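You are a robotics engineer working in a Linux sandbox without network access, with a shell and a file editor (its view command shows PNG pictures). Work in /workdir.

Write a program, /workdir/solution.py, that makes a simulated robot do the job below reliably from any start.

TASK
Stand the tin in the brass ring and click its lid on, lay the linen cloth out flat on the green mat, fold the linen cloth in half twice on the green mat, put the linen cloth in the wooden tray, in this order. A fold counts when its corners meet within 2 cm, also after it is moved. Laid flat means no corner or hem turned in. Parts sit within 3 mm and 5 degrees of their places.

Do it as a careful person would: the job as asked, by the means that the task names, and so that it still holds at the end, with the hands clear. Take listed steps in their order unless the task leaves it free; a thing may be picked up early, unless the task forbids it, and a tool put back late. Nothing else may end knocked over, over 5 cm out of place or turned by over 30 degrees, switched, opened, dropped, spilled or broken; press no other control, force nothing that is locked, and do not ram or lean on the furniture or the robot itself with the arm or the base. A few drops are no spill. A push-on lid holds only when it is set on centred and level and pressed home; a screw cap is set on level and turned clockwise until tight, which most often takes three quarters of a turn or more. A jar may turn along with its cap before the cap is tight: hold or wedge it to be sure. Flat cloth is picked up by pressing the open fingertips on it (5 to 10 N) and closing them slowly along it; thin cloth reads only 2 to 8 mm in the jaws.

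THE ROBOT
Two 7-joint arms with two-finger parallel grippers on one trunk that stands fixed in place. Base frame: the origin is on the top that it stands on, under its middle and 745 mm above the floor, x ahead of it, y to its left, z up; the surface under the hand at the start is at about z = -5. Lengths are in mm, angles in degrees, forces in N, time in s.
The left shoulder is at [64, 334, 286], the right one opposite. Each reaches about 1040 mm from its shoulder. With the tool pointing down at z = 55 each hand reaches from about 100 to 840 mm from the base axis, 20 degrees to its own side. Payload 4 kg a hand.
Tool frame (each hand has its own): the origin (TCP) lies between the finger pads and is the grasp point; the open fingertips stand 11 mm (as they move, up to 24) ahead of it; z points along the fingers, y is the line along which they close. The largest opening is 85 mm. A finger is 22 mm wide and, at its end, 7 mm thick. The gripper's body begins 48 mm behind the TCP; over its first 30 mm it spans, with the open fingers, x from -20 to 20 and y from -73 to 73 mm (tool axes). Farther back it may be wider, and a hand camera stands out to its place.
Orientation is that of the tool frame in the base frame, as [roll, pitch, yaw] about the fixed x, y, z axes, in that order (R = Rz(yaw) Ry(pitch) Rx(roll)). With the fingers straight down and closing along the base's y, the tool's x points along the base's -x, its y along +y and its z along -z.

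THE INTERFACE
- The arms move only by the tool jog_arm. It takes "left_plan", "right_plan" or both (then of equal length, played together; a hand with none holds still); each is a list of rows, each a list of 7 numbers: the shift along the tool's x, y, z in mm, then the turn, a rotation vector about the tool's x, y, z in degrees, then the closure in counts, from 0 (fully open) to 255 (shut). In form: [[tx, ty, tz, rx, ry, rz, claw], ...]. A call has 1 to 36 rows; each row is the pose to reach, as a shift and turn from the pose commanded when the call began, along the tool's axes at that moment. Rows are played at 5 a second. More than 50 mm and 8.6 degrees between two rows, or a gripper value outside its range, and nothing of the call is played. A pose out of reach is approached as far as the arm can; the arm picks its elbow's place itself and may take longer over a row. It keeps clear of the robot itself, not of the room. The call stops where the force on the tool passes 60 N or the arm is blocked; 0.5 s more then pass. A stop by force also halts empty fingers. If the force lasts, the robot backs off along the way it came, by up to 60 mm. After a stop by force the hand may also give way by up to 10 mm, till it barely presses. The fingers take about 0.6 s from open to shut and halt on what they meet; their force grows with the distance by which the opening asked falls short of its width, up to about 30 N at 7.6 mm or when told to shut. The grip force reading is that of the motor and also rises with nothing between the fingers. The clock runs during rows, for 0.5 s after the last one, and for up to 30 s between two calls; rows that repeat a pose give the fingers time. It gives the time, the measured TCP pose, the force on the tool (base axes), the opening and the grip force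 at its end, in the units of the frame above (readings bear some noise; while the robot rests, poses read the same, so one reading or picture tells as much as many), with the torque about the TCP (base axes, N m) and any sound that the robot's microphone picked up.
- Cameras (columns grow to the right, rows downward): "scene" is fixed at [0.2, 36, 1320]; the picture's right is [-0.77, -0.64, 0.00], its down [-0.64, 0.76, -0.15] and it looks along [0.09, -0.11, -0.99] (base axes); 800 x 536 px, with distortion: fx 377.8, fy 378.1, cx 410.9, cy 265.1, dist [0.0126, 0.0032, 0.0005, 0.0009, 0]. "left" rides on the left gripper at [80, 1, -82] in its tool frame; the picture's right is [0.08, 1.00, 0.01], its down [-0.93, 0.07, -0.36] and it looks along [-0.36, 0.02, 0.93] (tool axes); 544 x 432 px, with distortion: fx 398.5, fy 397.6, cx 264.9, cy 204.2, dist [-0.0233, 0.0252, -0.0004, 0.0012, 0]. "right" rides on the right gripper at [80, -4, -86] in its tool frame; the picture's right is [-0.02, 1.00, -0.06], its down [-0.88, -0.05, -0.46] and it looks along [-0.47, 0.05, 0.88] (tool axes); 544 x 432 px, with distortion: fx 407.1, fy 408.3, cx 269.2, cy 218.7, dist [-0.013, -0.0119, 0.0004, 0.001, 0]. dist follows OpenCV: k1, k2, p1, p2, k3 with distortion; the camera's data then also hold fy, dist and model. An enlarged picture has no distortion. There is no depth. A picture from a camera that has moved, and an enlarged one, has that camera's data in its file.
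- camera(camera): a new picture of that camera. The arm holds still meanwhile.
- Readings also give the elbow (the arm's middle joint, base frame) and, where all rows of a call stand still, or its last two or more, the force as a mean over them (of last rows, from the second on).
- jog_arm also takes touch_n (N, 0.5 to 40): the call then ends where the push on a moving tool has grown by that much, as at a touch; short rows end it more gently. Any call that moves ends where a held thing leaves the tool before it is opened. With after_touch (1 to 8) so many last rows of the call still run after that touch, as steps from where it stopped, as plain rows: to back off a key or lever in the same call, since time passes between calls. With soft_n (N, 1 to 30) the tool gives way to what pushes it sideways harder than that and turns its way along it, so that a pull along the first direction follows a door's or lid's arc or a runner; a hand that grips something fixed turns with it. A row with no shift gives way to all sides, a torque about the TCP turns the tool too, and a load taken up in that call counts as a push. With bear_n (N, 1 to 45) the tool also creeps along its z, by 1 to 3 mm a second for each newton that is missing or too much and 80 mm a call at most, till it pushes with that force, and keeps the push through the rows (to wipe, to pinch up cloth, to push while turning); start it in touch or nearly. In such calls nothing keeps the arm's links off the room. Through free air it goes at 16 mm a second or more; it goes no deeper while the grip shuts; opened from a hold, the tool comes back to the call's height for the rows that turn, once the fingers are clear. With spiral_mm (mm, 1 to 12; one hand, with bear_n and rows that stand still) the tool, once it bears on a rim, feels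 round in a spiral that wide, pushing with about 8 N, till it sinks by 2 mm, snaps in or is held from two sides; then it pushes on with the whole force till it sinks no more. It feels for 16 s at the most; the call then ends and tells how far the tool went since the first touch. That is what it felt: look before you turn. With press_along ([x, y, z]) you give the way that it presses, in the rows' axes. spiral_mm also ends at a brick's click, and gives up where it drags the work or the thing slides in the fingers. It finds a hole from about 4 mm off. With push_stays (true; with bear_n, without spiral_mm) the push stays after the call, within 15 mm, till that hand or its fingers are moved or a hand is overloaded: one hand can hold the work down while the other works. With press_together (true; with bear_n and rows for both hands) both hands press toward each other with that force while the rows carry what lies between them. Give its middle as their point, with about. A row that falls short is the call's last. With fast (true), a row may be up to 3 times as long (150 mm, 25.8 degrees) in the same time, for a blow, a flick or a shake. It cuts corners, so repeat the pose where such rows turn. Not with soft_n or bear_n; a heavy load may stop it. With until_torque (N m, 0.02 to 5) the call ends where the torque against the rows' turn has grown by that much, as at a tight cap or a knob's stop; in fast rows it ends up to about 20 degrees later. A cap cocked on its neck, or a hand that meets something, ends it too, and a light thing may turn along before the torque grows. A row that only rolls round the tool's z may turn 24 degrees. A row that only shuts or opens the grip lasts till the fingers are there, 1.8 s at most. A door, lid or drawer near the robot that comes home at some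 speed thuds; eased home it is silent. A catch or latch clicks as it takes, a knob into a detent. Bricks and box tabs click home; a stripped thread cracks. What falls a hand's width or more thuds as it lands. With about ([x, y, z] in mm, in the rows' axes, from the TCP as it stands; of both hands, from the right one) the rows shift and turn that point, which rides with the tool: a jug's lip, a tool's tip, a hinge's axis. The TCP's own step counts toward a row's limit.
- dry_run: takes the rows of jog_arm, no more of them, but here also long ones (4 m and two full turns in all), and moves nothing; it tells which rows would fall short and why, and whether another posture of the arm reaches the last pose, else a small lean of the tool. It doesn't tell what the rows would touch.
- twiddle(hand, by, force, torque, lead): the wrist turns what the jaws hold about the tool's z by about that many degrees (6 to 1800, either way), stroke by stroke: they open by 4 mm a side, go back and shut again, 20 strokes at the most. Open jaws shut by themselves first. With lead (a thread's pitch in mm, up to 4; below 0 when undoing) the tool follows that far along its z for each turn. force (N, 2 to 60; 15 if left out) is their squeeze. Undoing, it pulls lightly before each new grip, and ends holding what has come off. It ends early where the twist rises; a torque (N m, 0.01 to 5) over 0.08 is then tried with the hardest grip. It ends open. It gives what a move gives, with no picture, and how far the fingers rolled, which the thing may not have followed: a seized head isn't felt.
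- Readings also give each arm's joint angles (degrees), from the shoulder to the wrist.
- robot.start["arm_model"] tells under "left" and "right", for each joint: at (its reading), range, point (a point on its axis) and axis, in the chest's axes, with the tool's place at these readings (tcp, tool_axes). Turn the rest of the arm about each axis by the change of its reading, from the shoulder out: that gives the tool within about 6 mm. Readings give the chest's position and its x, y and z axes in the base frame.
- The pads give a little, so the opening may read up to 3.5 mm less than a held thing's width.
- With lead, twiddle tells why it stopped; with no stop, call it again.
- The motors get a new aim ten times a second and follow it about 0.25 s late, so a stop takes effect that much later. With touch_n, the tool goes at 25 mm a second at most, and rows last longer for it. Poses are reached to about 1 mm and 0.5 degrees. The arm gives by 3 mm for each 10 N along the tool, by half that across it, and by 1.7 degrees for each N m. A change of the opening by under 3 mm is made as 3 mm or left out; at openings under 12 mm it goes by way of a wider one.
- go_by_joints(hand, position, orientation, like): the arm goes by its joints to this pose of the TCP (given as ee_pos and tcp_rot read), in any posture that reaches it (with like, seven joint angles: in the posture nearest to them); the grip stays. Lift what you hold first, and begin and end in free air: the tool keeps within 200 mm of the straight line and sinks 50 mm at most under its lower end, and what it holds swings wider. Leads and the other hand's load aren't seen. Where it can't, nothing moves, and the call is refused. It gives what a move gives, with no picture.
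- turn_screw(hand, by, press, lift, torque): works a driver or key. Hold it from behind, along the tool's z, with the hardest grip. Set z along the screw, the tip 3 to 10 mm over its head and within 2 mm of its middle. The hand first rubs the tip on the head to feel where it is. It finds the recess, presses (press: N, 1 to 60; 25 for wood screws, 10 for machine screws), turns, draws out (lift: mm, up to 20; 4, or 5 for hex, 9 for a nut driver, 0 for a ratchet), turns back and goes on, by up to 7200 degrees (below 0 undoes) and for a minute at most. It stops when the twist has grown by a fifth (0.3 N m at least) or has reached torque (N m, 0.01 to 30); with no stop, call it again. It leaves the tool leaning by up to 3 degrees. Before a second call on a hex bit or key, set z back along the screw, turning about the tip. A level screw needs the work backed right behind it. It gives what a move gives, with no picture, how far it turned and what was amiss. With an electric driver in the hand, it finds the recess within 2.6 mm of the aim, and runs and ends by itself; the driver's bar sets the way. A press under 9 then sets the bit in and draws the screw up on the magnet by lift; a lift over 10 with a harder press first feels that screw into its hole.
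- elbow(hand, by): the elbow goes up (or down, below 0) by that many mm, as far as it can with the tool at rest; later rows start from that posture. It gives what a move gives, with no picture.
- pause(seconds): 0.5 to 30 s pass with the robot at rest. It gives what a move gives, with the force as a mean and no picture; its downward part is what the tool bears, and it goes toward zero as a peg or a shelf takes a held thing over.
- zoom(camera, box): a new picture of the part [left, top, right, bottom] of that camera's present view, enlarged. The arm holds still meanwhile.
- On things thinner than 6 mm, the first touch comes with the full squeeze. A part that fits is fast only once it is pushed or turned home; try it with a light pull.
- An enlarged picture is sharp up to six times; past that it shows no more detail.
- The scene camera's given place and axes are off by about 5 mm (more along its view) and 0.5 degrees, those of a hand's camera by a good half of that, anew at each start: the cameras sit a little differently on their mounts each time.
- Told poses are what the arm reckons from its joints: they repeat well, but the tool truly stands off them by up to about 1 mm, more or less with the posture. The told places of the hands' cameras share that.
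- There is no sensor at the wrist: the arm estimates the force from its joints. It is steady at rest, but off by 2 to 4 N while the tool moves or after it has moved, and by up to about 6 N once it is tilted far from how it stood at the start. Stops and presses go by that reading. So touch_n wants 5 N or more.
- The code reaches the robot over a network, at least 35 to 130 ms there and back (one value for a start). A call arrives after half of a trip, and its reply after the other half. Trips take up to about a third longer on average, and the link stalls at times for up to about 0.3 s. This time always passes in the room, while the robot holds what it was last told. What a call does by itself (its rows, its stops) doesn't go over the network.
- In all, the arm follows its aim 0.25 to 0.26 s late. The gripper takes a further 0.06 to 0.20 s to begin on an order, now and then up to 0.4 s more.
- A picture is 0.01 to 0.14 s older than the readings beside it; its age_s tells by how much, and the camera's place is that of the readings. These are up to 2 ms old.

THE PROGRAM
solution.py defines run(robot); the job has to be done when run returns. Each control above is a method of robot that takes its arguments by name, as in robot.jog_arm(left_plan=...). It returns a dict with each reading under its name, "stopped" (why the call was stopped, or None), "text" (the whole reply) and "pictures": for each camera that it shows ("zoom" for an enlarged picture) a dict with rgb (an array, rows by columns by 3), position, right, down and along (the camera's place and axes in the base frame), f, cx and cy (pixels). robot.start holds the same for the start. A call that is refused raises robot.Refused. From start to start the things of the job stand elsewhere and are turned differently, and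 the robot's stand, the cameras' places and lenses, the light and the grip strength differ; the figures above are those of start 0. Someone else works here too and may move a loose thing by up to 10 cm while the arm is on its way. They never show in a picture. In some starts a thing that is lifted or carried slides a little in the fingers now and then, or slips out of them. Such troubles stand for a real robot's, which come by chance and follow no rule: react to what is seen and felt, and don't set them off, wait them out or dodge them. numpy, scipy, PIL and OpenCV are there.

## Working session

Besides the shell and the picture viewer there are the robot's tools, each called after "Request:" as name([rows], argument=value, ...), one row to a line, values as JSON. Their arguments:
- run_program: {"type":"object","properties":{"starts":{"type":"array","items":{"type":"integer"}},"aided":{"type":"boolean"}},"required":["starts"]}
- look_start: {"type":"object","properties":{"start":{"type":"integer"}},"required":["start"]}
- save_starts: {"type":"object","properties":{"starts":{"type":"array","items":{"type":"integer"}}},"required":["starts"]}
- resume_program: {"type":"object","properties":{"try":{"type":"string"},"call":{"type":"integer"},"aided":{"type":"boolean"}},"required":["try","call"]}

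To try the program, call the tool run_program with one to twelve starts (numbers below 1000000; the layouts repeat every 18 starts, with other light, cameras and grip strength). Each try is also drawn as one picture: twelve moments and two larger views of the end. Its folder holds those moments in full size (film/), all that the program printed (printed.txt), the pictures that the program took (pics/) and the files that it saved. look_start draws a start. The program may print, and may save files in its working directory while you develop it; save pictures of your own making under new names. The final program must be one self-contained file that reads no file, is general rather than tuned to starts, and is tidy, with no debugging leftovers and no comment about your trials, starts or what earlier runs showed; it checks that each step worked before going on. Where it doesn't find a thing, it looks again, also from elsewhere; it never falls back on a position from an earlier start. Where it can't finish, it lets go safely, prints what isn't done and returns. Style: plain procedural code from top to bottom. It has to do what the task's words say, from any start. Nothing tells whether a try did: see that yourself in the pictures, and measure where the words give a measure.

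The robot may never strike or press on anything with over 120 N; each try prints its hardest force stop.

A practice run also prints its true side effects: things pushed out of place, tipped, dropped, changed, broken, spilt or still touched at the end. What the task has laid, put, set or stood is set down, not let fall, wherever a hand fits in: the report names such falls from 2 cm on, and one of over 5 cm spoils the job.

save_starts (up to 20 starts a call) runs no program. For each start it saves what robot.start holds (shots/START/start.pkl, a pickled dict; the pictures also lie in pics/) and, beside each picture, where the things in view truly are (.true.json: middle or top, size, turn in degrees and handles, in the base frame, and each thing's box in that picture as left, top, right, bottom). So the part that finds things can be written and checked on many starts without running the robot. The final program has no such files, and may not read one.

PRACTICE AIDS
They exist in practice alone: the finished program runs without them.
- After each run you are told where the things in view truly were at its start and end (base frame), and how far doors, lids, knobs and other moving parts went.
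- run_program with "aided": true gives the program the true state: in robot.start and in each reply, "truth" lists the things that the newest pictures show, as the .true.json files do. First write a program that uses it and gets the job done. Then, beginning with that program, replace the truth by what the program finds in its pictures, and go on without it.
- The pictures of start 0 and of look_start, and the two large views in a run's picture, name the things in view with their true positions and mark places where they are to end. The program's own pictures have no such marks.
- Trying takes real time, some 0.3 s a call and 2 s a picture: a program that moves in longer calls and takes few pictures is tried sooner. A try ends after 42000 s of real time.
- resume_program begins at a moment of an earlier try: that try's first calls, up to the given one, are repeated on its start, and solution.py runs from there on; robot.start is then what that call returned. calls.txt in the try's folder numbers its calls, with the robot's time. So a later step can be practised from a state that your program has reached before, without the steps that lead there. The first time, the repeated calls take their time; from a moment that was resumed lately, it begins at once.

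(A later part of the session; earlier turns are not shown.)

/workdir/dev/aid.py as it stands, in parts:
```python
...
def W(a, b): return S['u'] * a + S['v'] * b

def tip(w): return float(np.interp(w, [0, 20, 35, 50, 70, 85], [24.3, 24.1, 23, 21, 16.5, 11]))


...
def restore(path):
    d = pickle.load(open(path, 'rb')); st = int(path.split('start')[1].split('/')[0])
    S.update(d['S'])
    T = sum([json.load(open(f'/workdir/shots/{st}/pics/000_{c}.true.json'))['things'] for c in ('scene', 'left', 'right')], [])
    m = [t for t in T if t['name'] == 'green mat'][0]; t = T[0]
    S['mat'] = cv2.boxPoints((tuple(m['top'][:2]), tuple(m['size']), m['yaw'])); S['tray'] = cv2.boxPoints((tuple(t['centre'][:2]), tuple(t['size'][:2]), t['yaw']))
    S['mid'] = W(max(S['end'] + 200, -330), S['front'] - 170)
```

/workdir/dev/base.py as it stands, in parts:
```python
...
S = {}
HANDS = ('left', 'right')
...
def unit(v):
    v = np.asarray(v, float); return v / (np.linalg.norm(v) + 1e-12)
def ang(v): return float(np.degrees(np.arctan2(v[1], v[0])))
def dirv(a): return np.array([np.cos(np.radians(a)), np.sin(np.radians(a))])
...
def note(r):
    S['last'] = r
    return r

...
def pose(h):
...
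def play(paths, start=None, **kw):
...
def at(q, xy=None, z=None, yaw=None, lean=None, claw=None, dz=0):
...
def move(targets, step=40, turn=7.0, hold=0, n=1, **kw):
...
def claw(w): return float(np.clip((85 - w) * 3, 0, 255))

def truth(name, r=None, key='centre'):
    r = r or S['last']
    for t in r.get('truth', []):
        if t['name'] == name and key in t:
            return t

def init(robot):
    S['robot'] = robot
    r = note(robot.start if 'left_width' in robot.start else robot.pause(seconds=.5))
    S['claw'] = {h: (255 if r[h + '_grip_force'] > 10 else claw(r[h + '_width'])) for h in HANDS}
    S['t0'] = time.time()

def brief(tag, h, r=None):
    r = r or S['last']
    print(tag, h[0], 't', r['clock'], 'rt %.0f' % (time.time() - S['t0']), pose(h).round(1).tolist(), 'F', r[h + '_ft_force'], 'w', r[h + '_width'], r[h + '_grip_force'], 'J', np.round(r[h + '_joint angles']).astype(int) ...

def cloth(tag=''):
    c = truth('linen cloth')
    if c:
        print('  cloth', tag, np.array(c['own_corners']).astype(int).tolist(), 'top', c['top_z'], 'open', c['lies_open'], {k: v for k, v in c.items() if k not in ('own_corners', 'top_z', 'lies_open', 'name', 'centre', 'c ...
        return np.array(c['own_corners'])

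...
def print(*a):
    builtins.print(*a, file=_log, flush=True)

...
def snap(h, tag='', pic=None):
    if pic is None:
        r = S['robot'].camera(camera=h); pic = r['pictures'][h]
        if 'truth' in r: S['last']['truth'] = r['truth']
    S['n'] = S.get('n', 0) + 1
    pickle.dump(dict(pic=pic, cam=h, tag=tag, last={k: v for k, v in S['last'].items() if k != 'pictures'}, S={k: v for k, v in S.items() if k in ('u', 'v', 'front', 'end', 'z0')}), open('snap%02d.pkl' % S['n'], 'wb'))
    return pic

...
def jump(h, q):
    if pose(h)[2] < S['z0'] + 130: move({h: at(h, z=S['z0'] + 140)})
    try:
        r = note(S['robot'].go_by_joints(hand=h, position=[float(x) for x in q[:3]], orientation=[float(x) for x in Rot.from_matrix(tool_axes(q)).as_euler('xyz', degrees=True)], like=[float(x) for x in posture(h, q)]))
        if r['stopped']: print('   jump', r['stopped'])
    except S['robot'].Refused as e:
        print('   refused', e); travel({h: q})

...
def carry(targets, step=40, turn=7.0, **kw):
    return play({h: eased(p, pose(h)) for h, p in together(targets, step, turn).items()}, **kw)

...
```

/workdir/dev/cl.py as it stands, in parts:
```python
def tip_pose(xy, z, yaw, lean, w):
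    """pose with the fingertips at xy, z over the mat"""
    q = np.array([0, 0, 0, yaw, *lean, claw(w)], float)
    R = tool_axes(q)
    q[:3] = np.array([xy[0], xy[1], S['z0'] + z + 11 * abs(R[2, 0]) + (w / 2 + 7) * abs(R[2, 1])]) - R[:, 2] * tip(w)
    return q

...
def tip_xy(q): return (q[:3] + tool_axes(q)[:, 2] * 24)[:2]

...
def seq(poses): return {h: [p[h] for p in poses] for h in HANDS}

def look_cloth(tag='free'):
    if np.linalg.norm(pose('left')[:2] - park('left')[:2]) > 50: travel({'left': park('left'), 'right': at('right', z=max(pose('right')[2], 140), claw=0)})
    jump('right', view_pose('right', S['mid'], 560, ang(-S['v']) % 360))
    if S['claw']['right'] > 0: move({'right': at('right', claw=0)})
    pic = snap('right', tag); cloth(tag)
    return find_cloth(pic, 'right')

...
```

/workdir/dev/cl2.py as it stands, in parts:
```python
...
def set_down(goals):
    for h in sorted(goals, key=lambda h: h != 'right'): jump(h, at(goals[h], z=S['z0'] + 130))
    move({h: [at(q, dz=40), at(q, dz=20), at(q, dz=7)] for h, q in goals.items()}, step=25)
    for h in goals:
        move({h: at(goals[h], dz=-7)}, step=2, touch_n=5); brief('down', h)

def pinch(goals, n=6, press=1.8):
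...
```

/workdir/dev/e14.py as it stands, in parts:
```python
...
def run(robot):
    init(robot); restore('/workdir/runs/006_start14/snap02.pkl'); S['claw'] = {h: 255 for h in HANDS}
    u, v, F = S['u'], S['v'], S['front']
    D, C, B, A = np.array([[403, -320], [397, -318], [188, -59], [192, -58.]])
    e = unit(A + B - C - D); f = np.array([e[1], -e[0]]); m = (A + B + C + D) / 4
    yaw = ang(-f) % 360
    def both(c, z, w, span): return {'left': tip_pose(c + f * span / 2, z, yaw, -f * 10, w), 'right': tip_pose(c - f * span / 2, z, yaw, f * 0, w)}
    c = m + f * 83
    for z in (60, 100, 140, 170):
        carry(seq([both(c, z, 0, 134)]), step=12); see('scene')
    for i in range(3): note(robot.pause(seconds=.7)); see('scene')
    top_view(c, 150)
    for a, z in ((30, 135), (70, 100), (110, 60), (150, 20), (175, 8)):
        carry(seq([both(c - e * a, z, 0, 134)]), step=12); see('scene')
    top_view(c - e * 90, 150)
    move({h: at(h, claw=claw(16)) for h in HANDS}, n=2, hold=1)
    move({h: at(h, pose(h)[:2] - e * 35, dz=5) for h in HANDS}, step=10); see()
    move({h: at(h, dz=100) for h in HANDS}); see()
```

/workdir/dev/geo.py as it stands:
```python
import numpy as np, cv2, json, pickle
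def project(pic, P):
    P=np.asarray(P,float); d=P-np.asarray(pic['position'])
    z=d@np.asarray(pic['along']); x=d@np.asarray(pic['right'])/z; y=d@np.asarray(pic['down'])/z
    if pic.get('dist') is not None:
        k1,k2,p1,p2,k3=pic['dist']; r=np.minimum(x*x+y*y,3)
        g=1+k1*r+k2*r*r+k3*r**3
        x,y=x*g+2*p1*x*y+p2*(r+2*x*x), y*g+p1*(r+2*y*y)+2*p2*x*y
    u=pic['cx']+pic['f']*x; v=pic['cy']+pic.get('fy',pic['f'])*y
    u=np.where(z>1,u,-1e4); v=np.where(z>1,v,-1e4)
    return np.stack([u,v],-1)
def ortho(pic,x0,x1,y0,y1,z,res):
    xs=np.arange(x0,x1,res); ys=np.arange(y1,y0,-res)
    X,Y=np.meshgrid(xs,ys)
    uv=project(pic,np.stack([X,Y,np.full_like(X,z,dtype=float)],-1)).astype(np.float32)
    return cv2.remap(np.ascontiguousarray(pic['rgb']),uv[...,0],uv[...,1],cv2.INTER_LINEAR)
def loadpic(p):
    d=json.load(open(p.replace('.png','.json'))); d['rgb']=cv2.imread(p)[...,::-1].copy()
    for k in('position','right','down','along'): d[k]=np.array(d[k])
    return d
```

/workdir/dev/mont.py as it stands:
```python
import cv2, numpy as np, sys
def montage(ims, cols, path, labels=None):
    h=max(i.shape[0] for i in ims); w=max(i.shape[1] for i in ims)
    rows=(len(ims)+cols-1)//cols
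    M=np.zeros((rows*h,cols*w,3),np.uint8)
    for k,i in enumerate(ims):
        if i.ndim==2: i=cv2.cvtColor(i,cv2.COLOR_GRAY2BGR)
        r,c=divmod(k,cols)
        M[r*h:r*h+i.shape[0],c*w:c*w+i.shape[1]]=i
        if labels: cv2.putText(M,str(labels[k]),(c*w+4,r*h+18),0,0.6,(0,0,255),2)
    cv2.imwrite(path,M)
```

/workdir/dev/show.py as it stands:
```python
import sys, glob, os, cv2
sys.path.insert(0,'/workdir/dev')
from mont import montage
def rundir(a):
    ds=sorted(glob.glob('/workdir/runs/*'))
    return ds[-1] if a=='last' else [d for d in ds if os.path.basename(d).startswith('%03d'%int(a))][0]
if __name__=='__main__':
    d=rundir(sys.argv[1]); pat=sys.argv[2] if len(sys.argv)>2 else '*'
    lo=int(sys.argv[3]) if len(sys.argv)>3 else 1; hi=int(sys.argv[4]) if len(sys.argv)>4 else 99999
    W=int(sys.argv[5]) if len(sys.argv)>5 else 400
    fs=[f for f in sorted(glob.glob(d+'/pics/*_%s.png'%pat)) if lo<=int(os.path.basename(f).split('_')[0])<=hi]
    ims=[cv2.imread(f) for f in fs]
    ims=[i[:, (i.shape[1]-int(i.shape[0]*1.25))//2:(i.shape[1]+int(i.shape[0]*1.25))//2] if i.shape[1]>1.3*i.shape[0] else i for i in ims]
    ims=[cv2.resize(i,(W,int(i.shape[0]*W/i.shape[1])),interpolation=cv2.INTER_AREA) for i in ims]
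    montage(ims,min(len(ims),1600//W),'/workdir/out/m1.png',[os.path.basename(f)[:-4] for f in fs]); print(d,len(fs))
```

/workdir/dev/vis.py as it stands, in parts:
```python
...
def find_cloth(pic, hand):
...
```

View /workdir/out/m1.png

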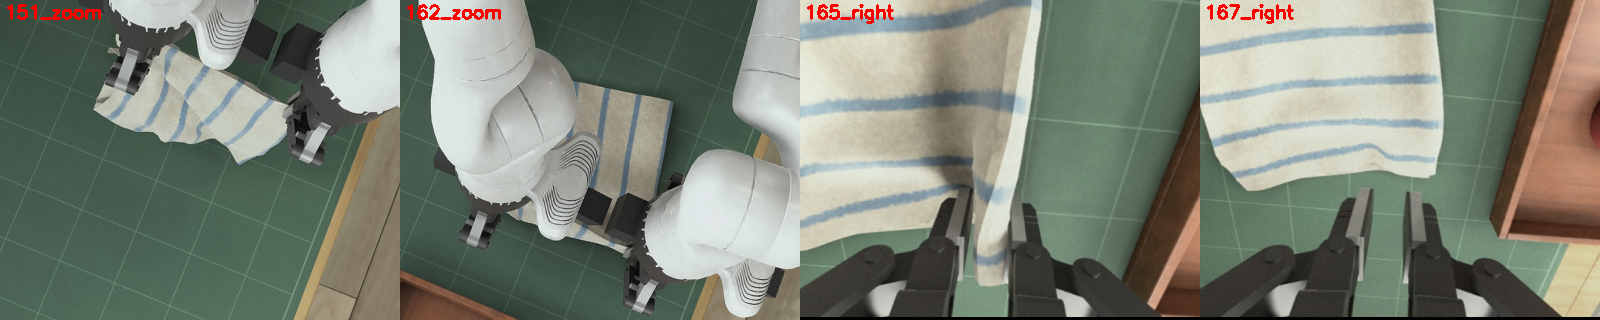

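```bash
cd /workdir; cat > dev/e13.py <<'E'
def see(h='right'):
    S['last']['truth'] = S['robot'].camera(camera=h)['truth']
    c = truth('linen cloth'); P = np.array(c['own_corners']); t = tip_xy(pose('right'))
    print(S['last']['clock'], 'w', S['last']['right_width'], S['last']['right_grip_force'], [[round((p[:2] - t) @ S['u']), round((p[:2] - t) @ S['v']), round(p[2] - pose('right')[2] + 24)] for p in P], 'top', round(c['top_z'] - pose('right')[2] + 24), c['lies_open'])
def shut(down, w, press, xs): return [at(down, dz=tip(x) - tip(w) - press, claw=claw(x)) for x in xs]
def run(robot):
    init(robot); restore('/workdir/runs/006_start14/snap02.pkl')
    u, v, F = S['u'], S['v'], S['front']
    D, C, B, A = np.array([[403, -320], [397, -318], [188, -59], [192, -58.]])
    e = unit(A + B - C - D); f = np.array([e[1], -e[0]]); m = (A + B + C + D) / 4
    yaw = ang(-f) % 360; w = 44
    def both(c, z, w, span, lean=0): return {'left': tip_pose(c + f * span / 2, z, yaw, -f * 10 + e * lean, w), 'right': tip_pose(c - f * span / 2, z, yaw, e * lean, w)}
    c = m + f * 83
    g = both(c, 0, w, 140); r = tip_pose(m + f * 15, 10, yaw, [0, 0], 50)
    jump('right', at(r, z=130)); move({'right': at(r, dz=45)})
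    set_down({'left': g['left']})
    p = shut(pose('left'), w, 2.5, [w, *np.linspace(w, 13, 5), 0, 0])
    play({'left': p + [at(p[-1], dz=d) for d in (5, 15, 25, 35, 45, 58)]}); brief('left up', 'left'); see()
    move({'right': r}, step=15); see()
    play({'right': shut(r, 50, 0, [38, 26, 14, 0, 0])}); brief('a', 'right'); see()
    carry(seq([both(c, 60, 0, 140)]), step=12); see()
    carry(seq([both(c + e * 60, 165, 0, 140)]), step=15); see()
    carry(seq([both(c - e * 100, 18, 0, 140), both(c - e * 120, 8, 0, 140)]), step=20); see()
    move({h: at(h, claw=claw(16)) for h in HANDS}, n=1, hold=1)
    move({h: at(h, pose(h)[:2] + f * s * 30, dz=10) for h, s in zip(HANDS, (1, -1))}, step=15); see()
    move({h: at(h, dz=100) for h in HANDS}); see()
E
cat dev/base.py dev/vis.py dev/aid.py dev/cl.py dev/cl2.py dev/e13.py > solution.py
```

```text
(no output)
```

Request:
resume_program(try="runs/010_start14", call=87, aided=true)

```text
start 14: the program ran to its end; ended at 277 s after 22 calls; force stops 0; side effects: none; picture: runs/017_start14/film.png
truly, at the start (base frame, mm): wooden tray middle [628.0, -475.0, 7.0], turned 128.0 degrees; wax tin middle [608.0, -502.0, 17.0], turned 128.0 degrees; tin lid middle [560.0, -424.0, 7.0], turned 128.0 degrees; linen cloth middle [424.0, -641.0, 14.0], its own corners [[449.0, -617.0, -5.0], [435.0, -523.0, 13.0], [332.0, -717.0, -5.0], [484.0, -691.0, -5.0]], 27% lying open; green mat top [120.0, -165.0, -6.0], turned 129.0 degrees; wooden tray top [603.0, -443.0, 1.0], turned 128.0 degrees; letter i block middle [537.0, -673.0, 5.0], turned 84.0 degrees; wooden reglet middle [556.0, -779.0, 4.0], turned 129.0 degrees; spring quoin middle [439.0, -847.0, 11.0], turned -180.0 degrees; metal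 furniture bar middle [533.0, -862.0, 5.0], turned 114.0 degrees; star block middle [679.0, -723.0, 7.0], turned 141.0 degrees; letter b block middle [673.0, -828.0, 6.0], turned 89.0 degrees
truly, at the end (base frame, mm): wooden tray middle [628.0, -475.0, 7.0], turned 128.0 degrees; wax tin middle [608.0, -502.0, 17.0], turned 128.0 degrees; tin lid middle [560.0, -424.0, 7.0], turned 128.0 degrees; linen cloth middle [391.0, -192.0, 0.0], its own corners [[278.0, -199.0, -5.0], [371.0, -220.0, -5.0], [279.0, -194.0, -2.0], [287.0, -189.0, -4.0]], 25% lying open; wooden tray top [603.0, -443.0, 1.0], turned 128.0 degrees; letter i block middle [537.0, -673.0, 5.0], turned 84.0 degrees
```

```bash
cd /workdir; d=$(ls -d runs/* | tail -1); cut -c1-145 $d/log.txt; python3 dev/show.py last '[zr]*' 117 999 400; tail -18 $d/calls.txt | paste - - - - - -
```

```text
down l t 240.4 rt 13 [416.9, -90.9, 18.7, 219.0, -7.9, -6.3, 123.0] F [-1.8, 0.6, 4.3] w 44.0 0.4 J [44, 52, 0, 82, -14, 48, -73]
left up l t 254.2 rt 54 [416.8, -89.8, 76.6, 219.0, -8.2, -6.4, 255.0] F [-2.3, 0.1, 1.6] w 3.3 5.4 J [44, 47, 1, 81, -14, 55, -74]
254.2 w 50.3 0.1 [[-155, 12, -51], [-149, 8, -50], [149, 10, -49], [148, 13, -51]] top 22 0.43
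255.7 w 50.3 0.2 [[-155, 12, -6], [-149, 7, -5], [149, 10, -4], [148, 12, -6]] top 66 0.43
a r t 262.7 rt 83 [307.1, -178.6, 28.7, 218.9, 0.1, 0.1, 255.0] F [0.5, 0.1, 0.0] w 3.0 32.1 J [31, 32, 0, 136, 0, 13, 8]
262.7 w 3.0 32.1 [[-146, 8, -10], [-133, -1, -10], [128, -2, -7], [133, 6, -10]] top 62 0.4
265.2 w 3.0 31.9 [[-122, -4, -59], [-109, -13, -59], [112, -14, -56], [116, -6, -59]] top 30 0.34
268.4 w 3.0 31.8 [[-19, -17, -143], [-47, -14, -119], [19, -23, -127], [-12, -5, -139]] top 29 0.07
272.5 w 3.0 31.8 [[121, -32, -8], [47, 27, -8], [124, -28, -5], [123, -18, -7]] top 30 0.23
276.0 w 15.9 0.1 [[122, -1, -17], [47, 58, -17], [125, 3, -14], [124, 12, -16]] top 11 0.25
277.3 w 15.9 0.2 [[123, -1, -118], [48, 58, -118], [126, 3, -115], [125, 12, -117]] top -90 0.25
/workdir/runs/017_start14 8
92 240.4 s jog_arm	93 254.2 s jog_arm	94 254.3 s camera	95 255.7 s jog_arm	96 255.8 s camera	97 262.7 s jog_arm
98 262.8 s camera	99 265.2 s jog_arm	100 265.2 s camera	101 268.4 s jog_arm	102 268.5 s camera	103 272.5 s jog_arm
104 272.6 s camera	105 274.9 s jog_arm	106 276.0 s jog_arm	107 276.1 s camera	108 277.3 s jog_arm	109 277.4 s camera
```

View /workdir/out/m1.png

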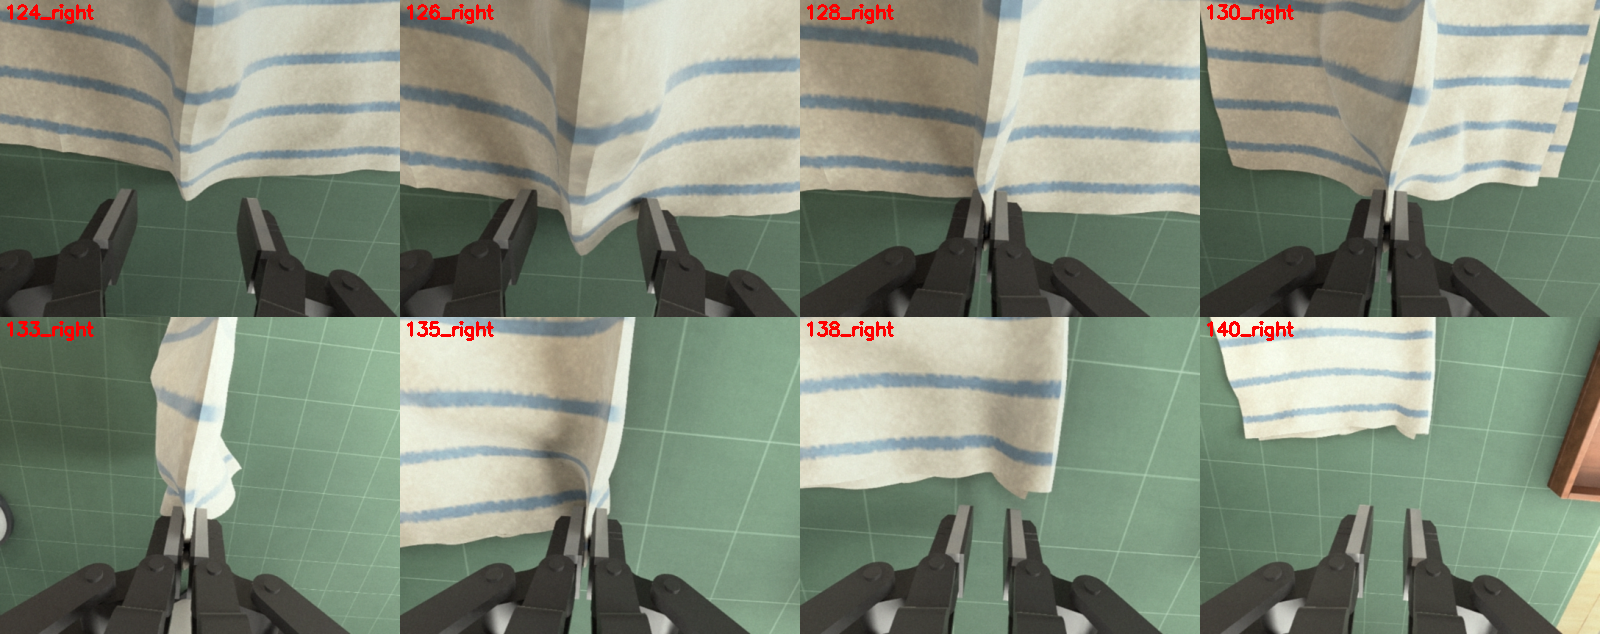

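```bash
cd /workdir; python3 - <<'E'
s=open('dev/e13.py').read()
s=s[:s.index("    g = both(")]+'''    S['claw'] = {h: 255 for h in HANDS}
    for name, way, step in (('shallow', ((150, 148), (-20, 105), (-120, 18), (-135, 8)), 20),
                            ('fast', ((150, 165), (60, 150), (-100, 18), (-135, 8)), 49),
                            ('shallow fast', ((150, 148), (0, 110), (-120, 18), (-135, 8)), 45),
                            ('mid', ((150, 148), (-120, 18), (-135, 8)), 20)):
        print(name)
        carry(seq([both(c + e * 30, 165, 0, 140), both(c + e * 150, 165, 0, 140)]), step=25); note(robot.pause(seconds=.5)); see()
        carry(seq([both(c + e * a, z, 0, 140) for a, z in way]), step=step); see()
'''
open('dev/e14.py','w').write(s)
E
cat dev/base.py dev/vis.py dev/aid.py dev/cl.py dev/cl2.py dev/e14.py > solution.py
```

```text
(no output)
```

Request:
resume_program(try="runs/017_start14", call=102, aided=true)

```text
start 14: the program ran to its end; ended at 306 s after 20 calls; force stops 0; side effects: linen is still touched; picture: runs/018_start14/film.png
truly, at the start (base frame, mm): wooden tray middle [628.0, -475.0, 7.0], turned 128.0 degrees; wax tin middle [608.0, -502.0, 17.0], turned 128.0 degrees; tin lid middle [560.0, -424.0, 7.0], turned 128.0 degrees; linen cloth middle [424.0, -641.0, 14.0], its own corners [[449.0, -617.0, -5.0], [435.0, -523.0, 13.0], [332.0, -717.0, -5.0], [484.0, -691.0, -5.0]], 27% lying open; green mat top [120.0, -165.0, -6.0], turned 129.0 degrees; wooden tray top [603.0, -443.0, 1.0], turned 128.0 degrees; letter i block middle [537.0, -673.0, 5.0], turned 84.0 degrees; wooden reglet middle [556.0, -779.0, 4.0], turned 129.0 degrees; spring quoin middle [439.0, -847.0, 11.0],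 turned -180.0 degrees; metal furniture bar middle [533.0, -862.0, 5.0], turned 114.0 degrees; star block middle [679.0, -723.0, 7.0], turned 141.0 degrees; letter b block middle [673.0, -828.0, 6.0], turned 89.0 degrees
truly, at the end (base frame, mm): wooden tray middle [628.0, -475.0, 7.0], turned 128.0 degrees; wax tin middle [608.0, -502.0, 17.0], turned 128.0 degrees; tin lid middle [560.0, -424.0, 7.0], turned 128.0 degrees; linen cloth middle [399.0, -206.0, -1.0], its own corners [[289.0, -213.0, -5.0], [309.0, -229.0, -5.0], [290.0, -214.0, -2.0], [291.0, -212.0, -4.0]], 22% lying open; wooden tray top [603.0, -443.0, 1.0], turned 128.0 degrees; letter i block middle [537.0, -673.0, 5.0], turned 84.0 degrees
```

```bash
cd /workdir; d=$(ls -d runs/* | tail -1); cut -c1-145 $d/log.txt; python3 dev/show.py last '[zr]*' 135 999 400
```

```text
shallow
272.4 w 3.0 31.7 [[-22, -16, -142], [-53, -11, -118], [15, -22, -127], [-15, -6, -138]] top 29 0.07
277.5 w 3.0 31.4 [[122, -29, -9], [48, 34, -9], [119, -33, -6], [119, -27, -8]] top 29 0.22
fast
283.1 w 3.0 31.7 [[-13, -14, -145], [-40, -6, -118], [12, -16, -132], [-4, -14, -136]] top 29 0.07
286.4 w 3.0 32.1 [[121, -30, -8], [47, 32, -8], [119, -33, -6], [118, -30, -8]] top 30 0.22
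shallow fast
291.9 w 3.0 31.6 [[-12, -16, -145], [-38, -6, -119], [11, -18, -131], [-5, -16, -136]] top 28 0.07
295.4 w 3.0 31.8 [[120, -32, -9], [48, 33, -9], [118, -32, -7], [118, -30, -8]] top 29 0.22
mid
300.9 w 3.0 32.0 [[-12, -15, -145], [-37, -5, -119], [14, -19, -131], [-4, -16, -135]] top 29 0.07
305.8 w 3.0 31.8 [[120, -32, -9], [95, -27, -9], [119, -32, -6], [120, -30, -8]] top 30 0.22
/workdir/runs/018_start14 8
```

View /workdir/out/m1.png

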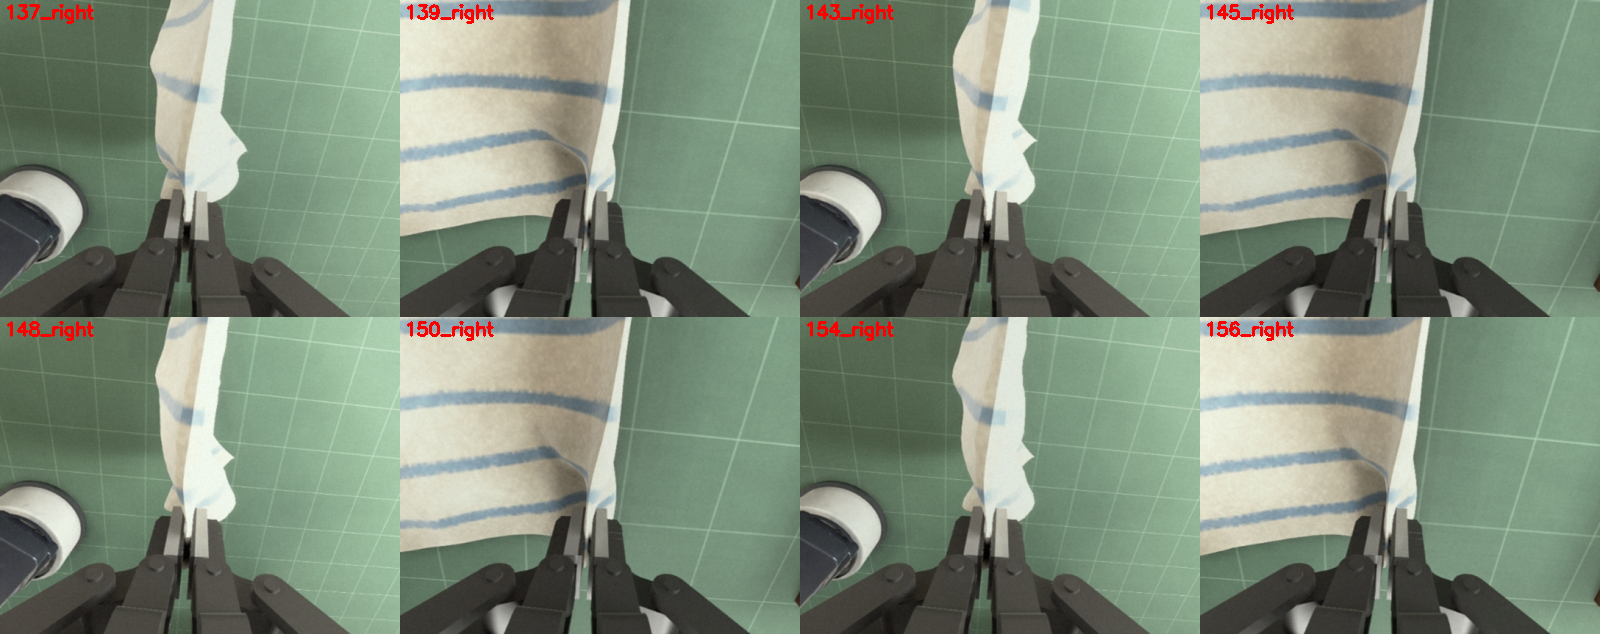

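```bash
cd /workdir/dev; cat > t3.py <<'E'
import json, numpy as np, cv2
from geo import *
from mont import montage
d=lambda a:np.array([np.cos(np.radians(a)),np.sin(np.radians(a))])
ims=[]
for st in range(18):
    T=sum([json.load(open(f'/workdir/shots/{st}/pics/000_{c}.true.json'))['things'] for c in('scene','left','right')],[])
    m=[t for t in T if t['name']=='green mat'][0]; t=T[0]; b=[t for t in T if t['name']=='wooden tray' and 'top' in t][0]; c=[t for t in T if t['name']=='linen cloth'][0]
    M=np.array([d(m['yaw']),d(m['yaw']-90)]); F=(M@m['top'][:2])[1]+340
    f=lambda p:(M@np.array(p[:2])-[0,F]).round().astype(int).tolist()
    box=cv2.boxPoints((tuple(t['centre'][:2]),tuple(t['size'][:2]),t['yaw']))
    print(st,m['yaw'],'L',f([60,330]),'R',f([60,-330]),'pole',f([0,0]),'matU',f(m['top'])[0]-480,'bay',f(b['top']),b['size'],round(t['yaw']-m['yaw']),'E',round((box@M[0]).max()),'heap',f(c['centre']))
    o=ortho(loadpic(f'/workdir/shots/{st}/pics/000_scene.png'),-200,1000,-900,500,-5,4.6)[...,::-1].copy()
    ims.append(o)
montage(ims,6,'/workdir/out/m1.png',list(range(18)))
E
python3 t3.py
```

```text
0 139.0 L [171, -61] R [-262, -559] pole [0, -350] matU -605 bay [-656, -136] [208.0, 214.0] 5 E -536 heap [-619, -385]
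1 134.0 L [196, -85] R [-279, -544] pole [0, -357] matU -547 bay [-579, -139] [223.0, 230.0] 0 E -461 heap [-670, -398]
2 132.0 L [205, -112] R [-285, -553] pole [0, -377] matU -647 bay [-623, -124] [224.0, 230.0] -7 E -491 heap [-723, -369]
3 145.0 L [140, -85] R [-238, -625] pole [0, -389] matU -596 bay [-613, -132] [210.0, 216.0] 4 E -494 heap [-611, -402]
4 129.0 L [219, -103] R [-294, -519] pole [0, -358] matU -662 bay [-711, -137] [222.0, 228.0] -1 E -591 heap [-777, -408]
5 130.0 L [214, -58] R [-291, -482] pole [0, -316] matU -675 bay [-709, -150] [195.0, 201.0] 1 E -603 heap [-751, -442]
6 142.0 L [156, -70] R [-250, -590] pole [0, -367] matU -682 bay [-719, -128] [215.0, 221.0] -4 E -597 heap [-777, -431]
7 132.0 L [205, -70] R [-285, -512] pole [0, -336] matU -570 bay [-600, -134] [208.0, 214.0] 3 E -484 heap [-581, -381]
8 123.0 L [244, -107] R [-309, -466] pole [0, -337] matU -634 bay [-644, -137] [209.0, 215.0] 4 E -526 heap [-655, -403]
9 121.0 L [252, -177] R [-314, -517] pole [0, -398] matU -622 bay [-648, -133] [210.0, 216.0] 3 E -531 heap [-680, -388]
10 123.0 L [244, -82] R [-309, -442] pole [0, -312] matU -567 bay [-586, -131] [217.0, 223.0] 5 E -461 heap [-641, -428]
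11 128.0 L [223, -109] R [-297, -515] pole [0, -359] matU -613 bay [-653, -134] [210.0, 216.0] 3 E -536 heap [-663, -401]
12 128.0 L [223, -46] R [-297, -452] pole [0, -296] matU -593 bay [-644, -142] [210.0, 216.0] -4 E -525 heap [-706, -428]
13 123.0 L [244, -102] R [-309, -461] pole [0, -332] matU -605 bay [-627, -128] [220.0, 227.0] -3 E -504 heap [-660, -442]
14 129.0 L [219, -75] R [-294, -490] pole [0, -329] matU -684 bay [-724, -140] [225.0, 231.0] -1 E -602 heap [-765, -403]
15 138.0 L [176, -89] R [-265, -580] pole [0, -374] matU -620 bay [-660, -121] [212.0, 218.0] 2 E -543 heap [-644, -422]
16 125.0 L [236, -116] R [-305, -495] pole [0, -355] matU -681 bay [-794, -134] [212.0, 218.0] 0 E -681 heap [-812, -382]Traceback (most recent call last):
  File "/workdir/dev/t3.py", line 8, in <module>
    m=[t for t in T if t['name']=='green mat'][0]; t=T[0]; b=[t for t in T if t['name']=='wooden tray' and 'top' in t][0]; c=[t for t in T if t['name']=='linen cloth'][0]
      ~~~~~~~~~~~~~~~~~~~~~~~~~~~~~~~~~~~~~~~~^^^
IndexError: list index out of range
```

View /workdir/out/m1.png

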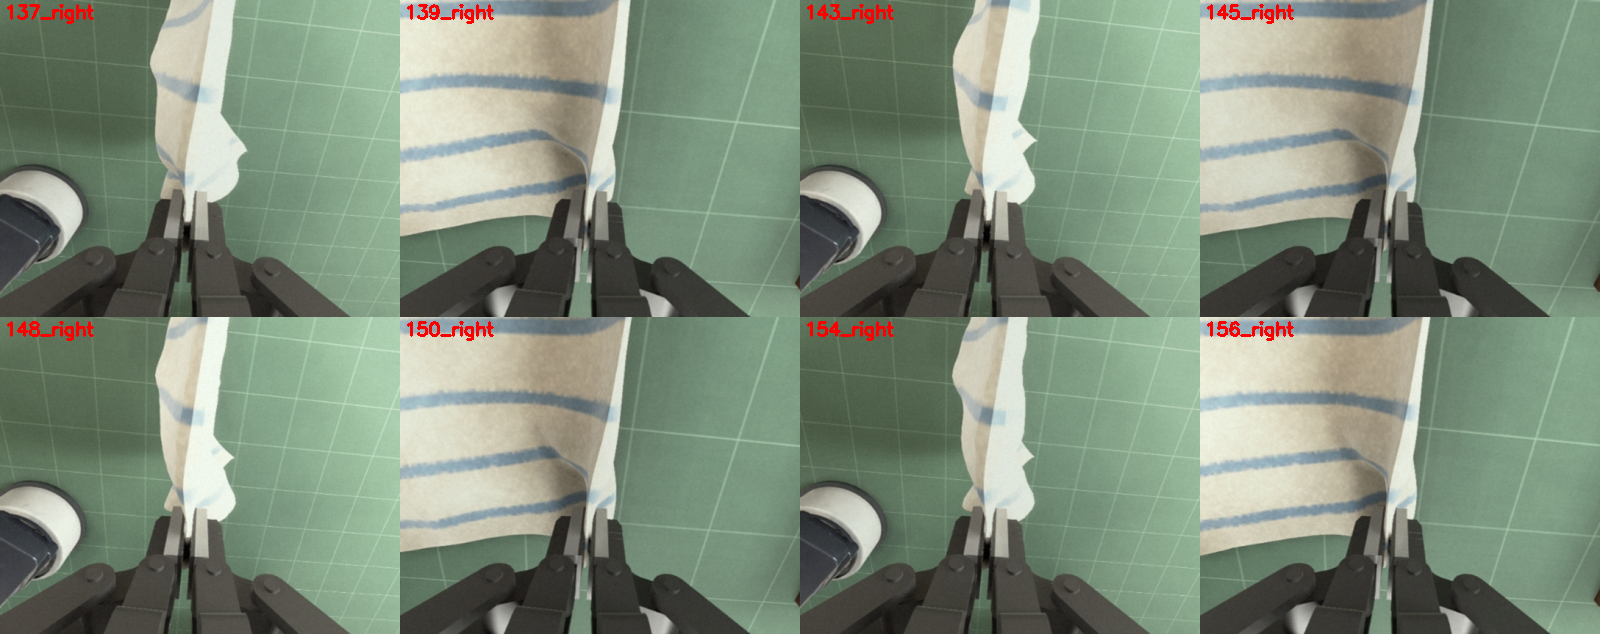

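```bash
cd /workdir/dev; sed -i "s/m=\[t for t in T if t\['name'\]=='green mat'\]\[0\]/m=([t for t in T if t['name']=='green mat']+[dict(yaw=97,top=[250,30])])[0]/" t3.py; python3 t3.py | tail -1
```

```text
17 97 L [320, -492] R [-335, -572] pole [0, -592] matU -481 bay [-368, -80] [200.0, 206.0] 0 E -261 heap [-394, -388]
```

View /workdir/out/m1.png

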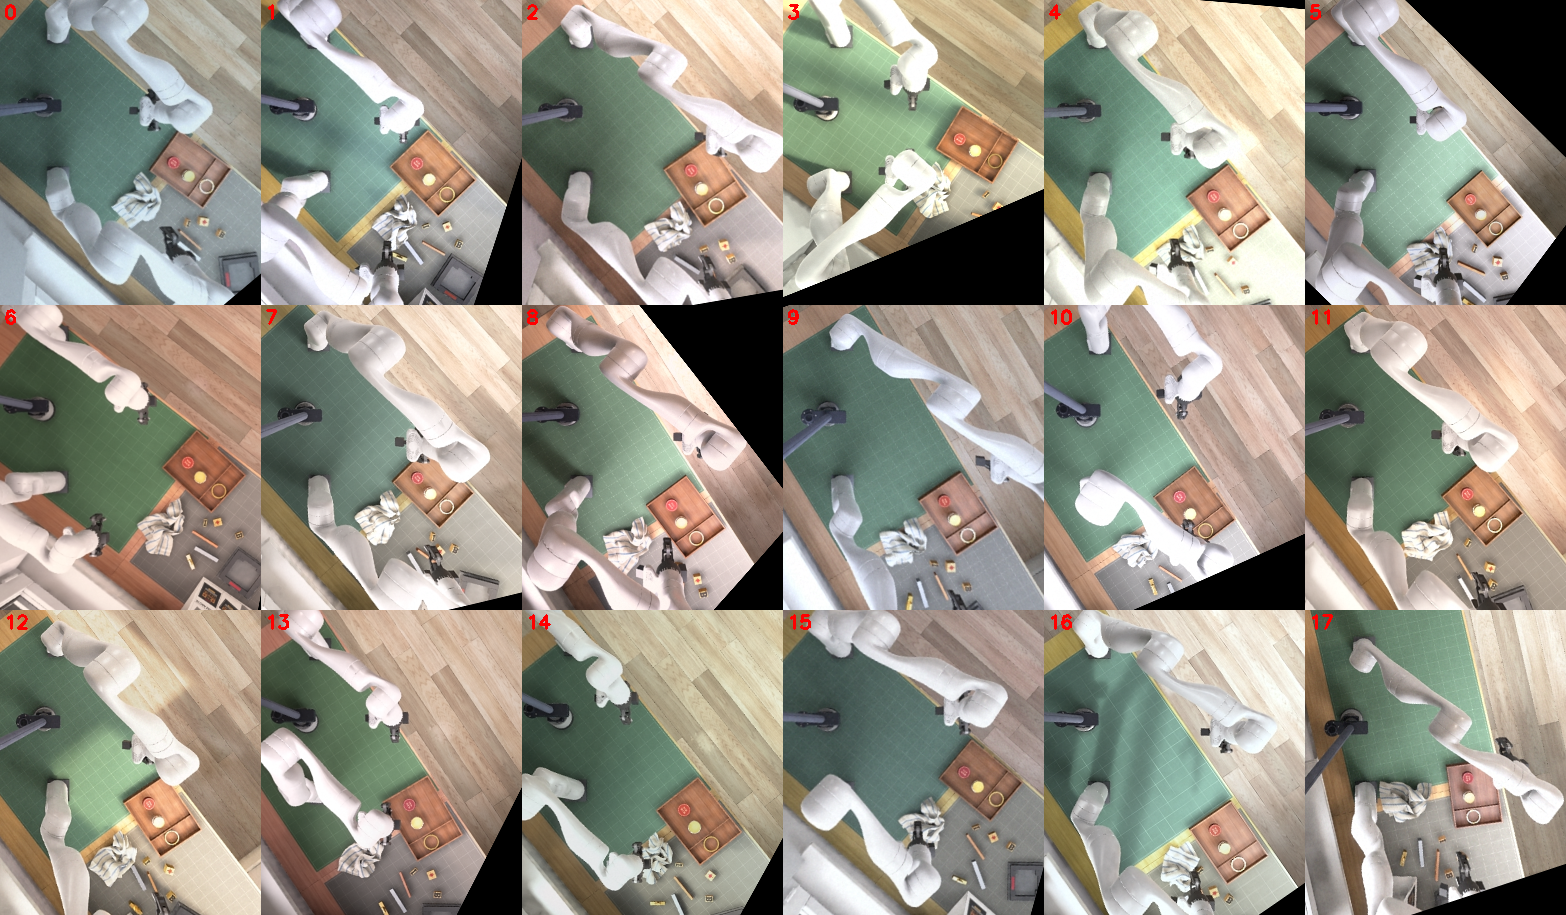

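```bash
cd /workdir; ls runs/018_start14/film; python3 -c "
import cv2,glob,numpy as np
f=sorted(glob.glob('runs/018_start14/film/*'))
a=cv2.imread(f[5]);print(a.shape,f[5])
b=cv2.imread('runs/018_start14/pics/137_right.png')[60:330,160:400]; c=cv2.imread('runs/018_start14/pics/154_right.png')[60:330,160:400]
H=600
r=lambda i:cv2.resize(i,(int(i.shape[1]*H/i.shape[0]),H),interpolation=cv2.INTER_CUBIC)
cv2.imwrite('out/m1.png',np.hstack([r(a),r(b)]))"
```

```text
00_225s.png
01_237s.png
02_237s.png
03_254s.png
04_254s.png
05_268s.png
06_268s.png
07_283s.png
08_283s.png
09_300s.png
10_300s.png
11_306s.png
(400, 640, 3) runs/018_start14/film/05_268s.png
```

View /workdir/out/m1.png

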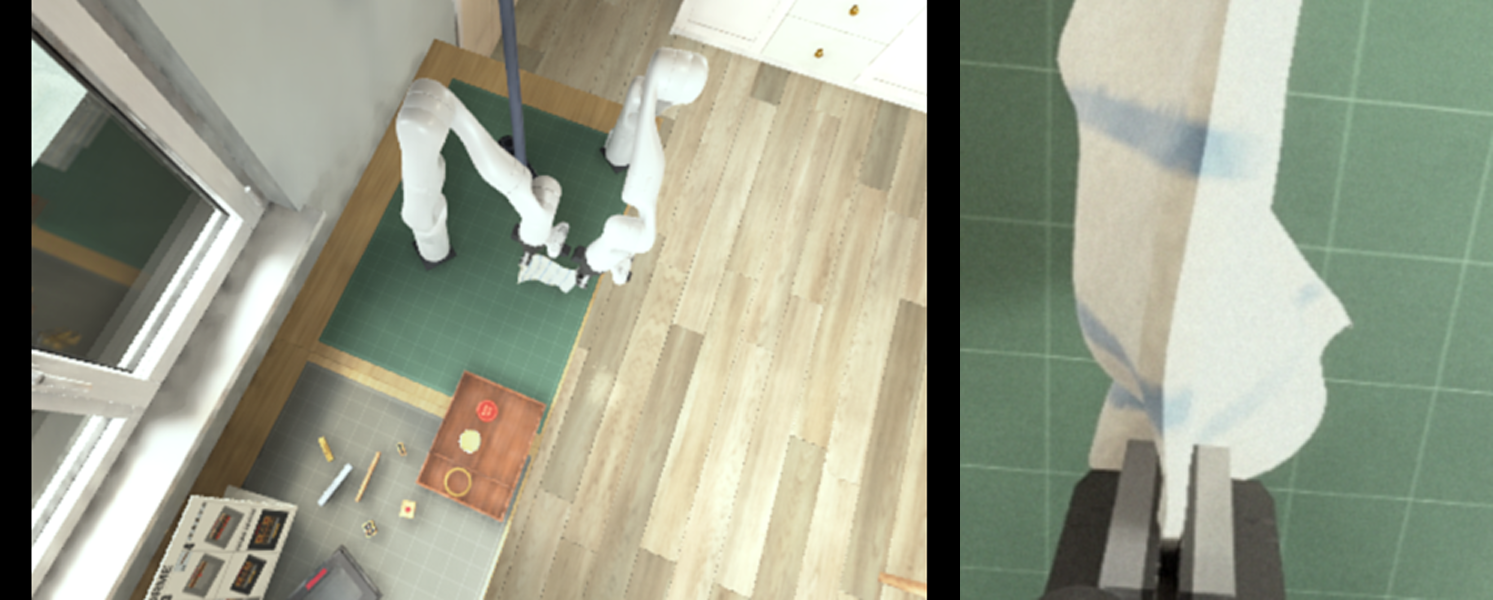

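```bash
cd /workdir
cat > dev/e15.py <<'E'
def see(h='left', cam=None):
    S['last']['truth'] = S['robot'].camera(camera=cam or h)['truth']
    c = truth('linen cloth')
    if c is None: return
    P = np.array(c['own_corners']); t = tip_xy(pose(h))
    print(S['last']['clock'], 'w', [S['last'][k + '_width'] for k in HANDS], [[round((p[:2] - t) @ S['u']), round((p[:2] - t) @ S['v']), round(p[2] - pose(h)[2] + 24)] for p in P], 'top', round(c['top_z'] - pose(h)[2] + 24), c['lies_open'])
def shut(down, w, press, xs): return [at(down, dz=tip(x) - tip(w) - press, claw=claw(x)) for x in xs]
def both(c, axis, z, span, w=0, lean=0): 
    d = dirv(axis)
    return {'left': tip_pose(c + d * span / 2, z, axis, -d * lean, w), 'right': tip_pose(c - d * span / 2, z, axis, [0, 0], w)}
def let_go(axis):
    move({h: at(h, claw=claw(18)) for h in HANDS}, n=1, hold=1)
    move({h: at(h, pose(h)[:2] + dirv(axis) * s * 30, dz=10) for h, s in zip(HANDS, (1, -1))}, step=15)
def run(robot):
    init(robot); restore('/workdir/runs/006_start14/snap02.pkl')
    u, v, F = S['u'], S['v'], S['front']; U = ang(u); uc = S['mid'] @ u
    snap('right'); D, C, B, A = cloth()[:, :2]
    e = unit(A + B - C - D); c = (A + B + C + D) / 4; span = np.linalg.norm(A + B - C - D) / 2 - 26
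    pinch(both(c, ang(e), 0, span, 42), n=4, press=2.5); span -= 2
    carry(seq([both(c, ang(e), 30, span), both(c + v * 60, U, 165, span), both(W(uc, F + 75), U, 165, span), both(W(uc, F + 75), U, 25, span)]), step=25); see()
    carry(seq([both(W(uc, F - 140), U, 12, span)] + [both(W(uc - 15 * t * t, F - 140 - 85 * t), U + 22 * t, 12 - 6 * t, span) for t in (.25, .5, .75, 1)]), step=20); see()
    let_go(U + 22)
    look_cloth(); D, C, B, A = cloth()[:, :2]
    e = unit(A + B - C - D); f = np.array([e[1], -e[0]]); m = (A + B + C + D) / 4; axis = ang(f)
    cl = find_cloth(snap('right'), 'right'); near = cl['edge'][abs((cl['edge'] - m) @ e) < 20]; depth = ((m - near) @ f).max(); print('depth', depth)
    c = m - f * depth / 2; span = depth - 24; w = 44
    g = both(c, axis, 0, span, w); r = tip_pose(m - f * 15, 7, axis, -f * 25, 50)
    jump('left', at(r, z=130))
    set_down({'right': g['right']})
    p = shut(pose('right'), w, 2.5, [w, *np.linspace(w, 13, 5), 0, 0])
    play({'right': p + [at(p[-1], dz=d) for d in (5, 15, 25, 35, 45, 58)]}); brief('right up', 'right'); see()
    move({'left': [at(r, dz=30), r]}, step=15); see()
    play({'left': [tip_pose(m - f * 15, 7, axis, -f * 25, x) for x in (38, 26, 14, 0, 0)]}); brief('a', 'left'); see()
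    carry(seq([both(c, axis, 60, span, 0, 12)]), step=12); see()
    carry(seq([both(c, axis, 160, span, 0, 12)] + [both(c + (W(uc + 60, F + 85) - c) * t, axis + (U - axis) * t, 160, span, 0, 12) for t in np.linspace(0, 1, 9)[1:]] + [both(W(uc + 60, F + 85), U, 25, span, 0, 12)]), step=20); see()
    carry(seq([both(W(uc + 60, F - 100), U, 14, span, 0, 12), both(W(uc + 60, F - 190), U, 8, span, 0, 12)]), step=20); see()
    let_go(U); see()
    look_cloth()
E
cat dev/base.py dev/vis.py dev/aid.py dev/cl.py dev/cl2.py dev/e15.py > solution.py
```

```text
(no output)
```

Request:
resume_program(try="runs/010_start14", call=72, aided=true)

```text
start 14: the program ran to its end; ended at 276 s after 40 calls; force stops 0; side effects: none; picture: runs/019_start14/film.png
truly, at the start (base frame, mm): wooden tray middle [628.0, -475.0, 7.0], turned 128.0 degrees; wax tin middle [608.0, -502.0, 17.0], turned 128.0 degrees; tin lid middle [560.0, -424.0, 7.0], turned 128.0 degrees; linen cloth middle [424.0, -641.0, 14.0], its own corners [[449.0, -617.0, -5.0], [435.0, -523.0, 13.0], [332.0, -717.0, -5.0], [484.0, -691.0, -5.0]], 27% lying open; green mat top [120.0, -165.0, -6.0], turned 129.0 degrees; wooden tray top [603.0, -443.0, 1.0], turned 128.0 degrees; letter i block middle [537.0, -673.0, 5.0], turned 84.0 degrees; wooden reglet middle [556.0, -779.0, 4.0], turned 129.0 degrees; spring quoin middle [439.0, -847.0, 11.0], turned -180.0 degrees; metal furniture bar middle [533.0, -862.0, 5.0], turned 114.0 degrees; star block middle [679.0, -723.0, 7.0], turned 141.0 degrees; letter b block middle [673.0, -828.0, 6.0], turned 89.0 degrees
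truly, at the end (base frame, mm): wooden tray middle [628.0, -475.0, 7.0], turned 128.0 degrees; wax tin middle [608.0, -502.0, 17.0], turned 128.0 degrees; tin lid middle [560.0, -424.0, 7.0], turned 128.0 degrees; linen cloth middle [333.0, -84.0, -2.0], its own corners [[352.0, 28.0, -5.0], [368.0, 33.0, -4.0], [326.0, 21.0, -5.0], [311.0, 15.0, -5.0]], 27% lying open; green mat top [120.0, -165.0, -6.0], turned 129.0 degrees; wooden tray top [603.0, -443.0, 1.0], turned 128.0 degrees
```

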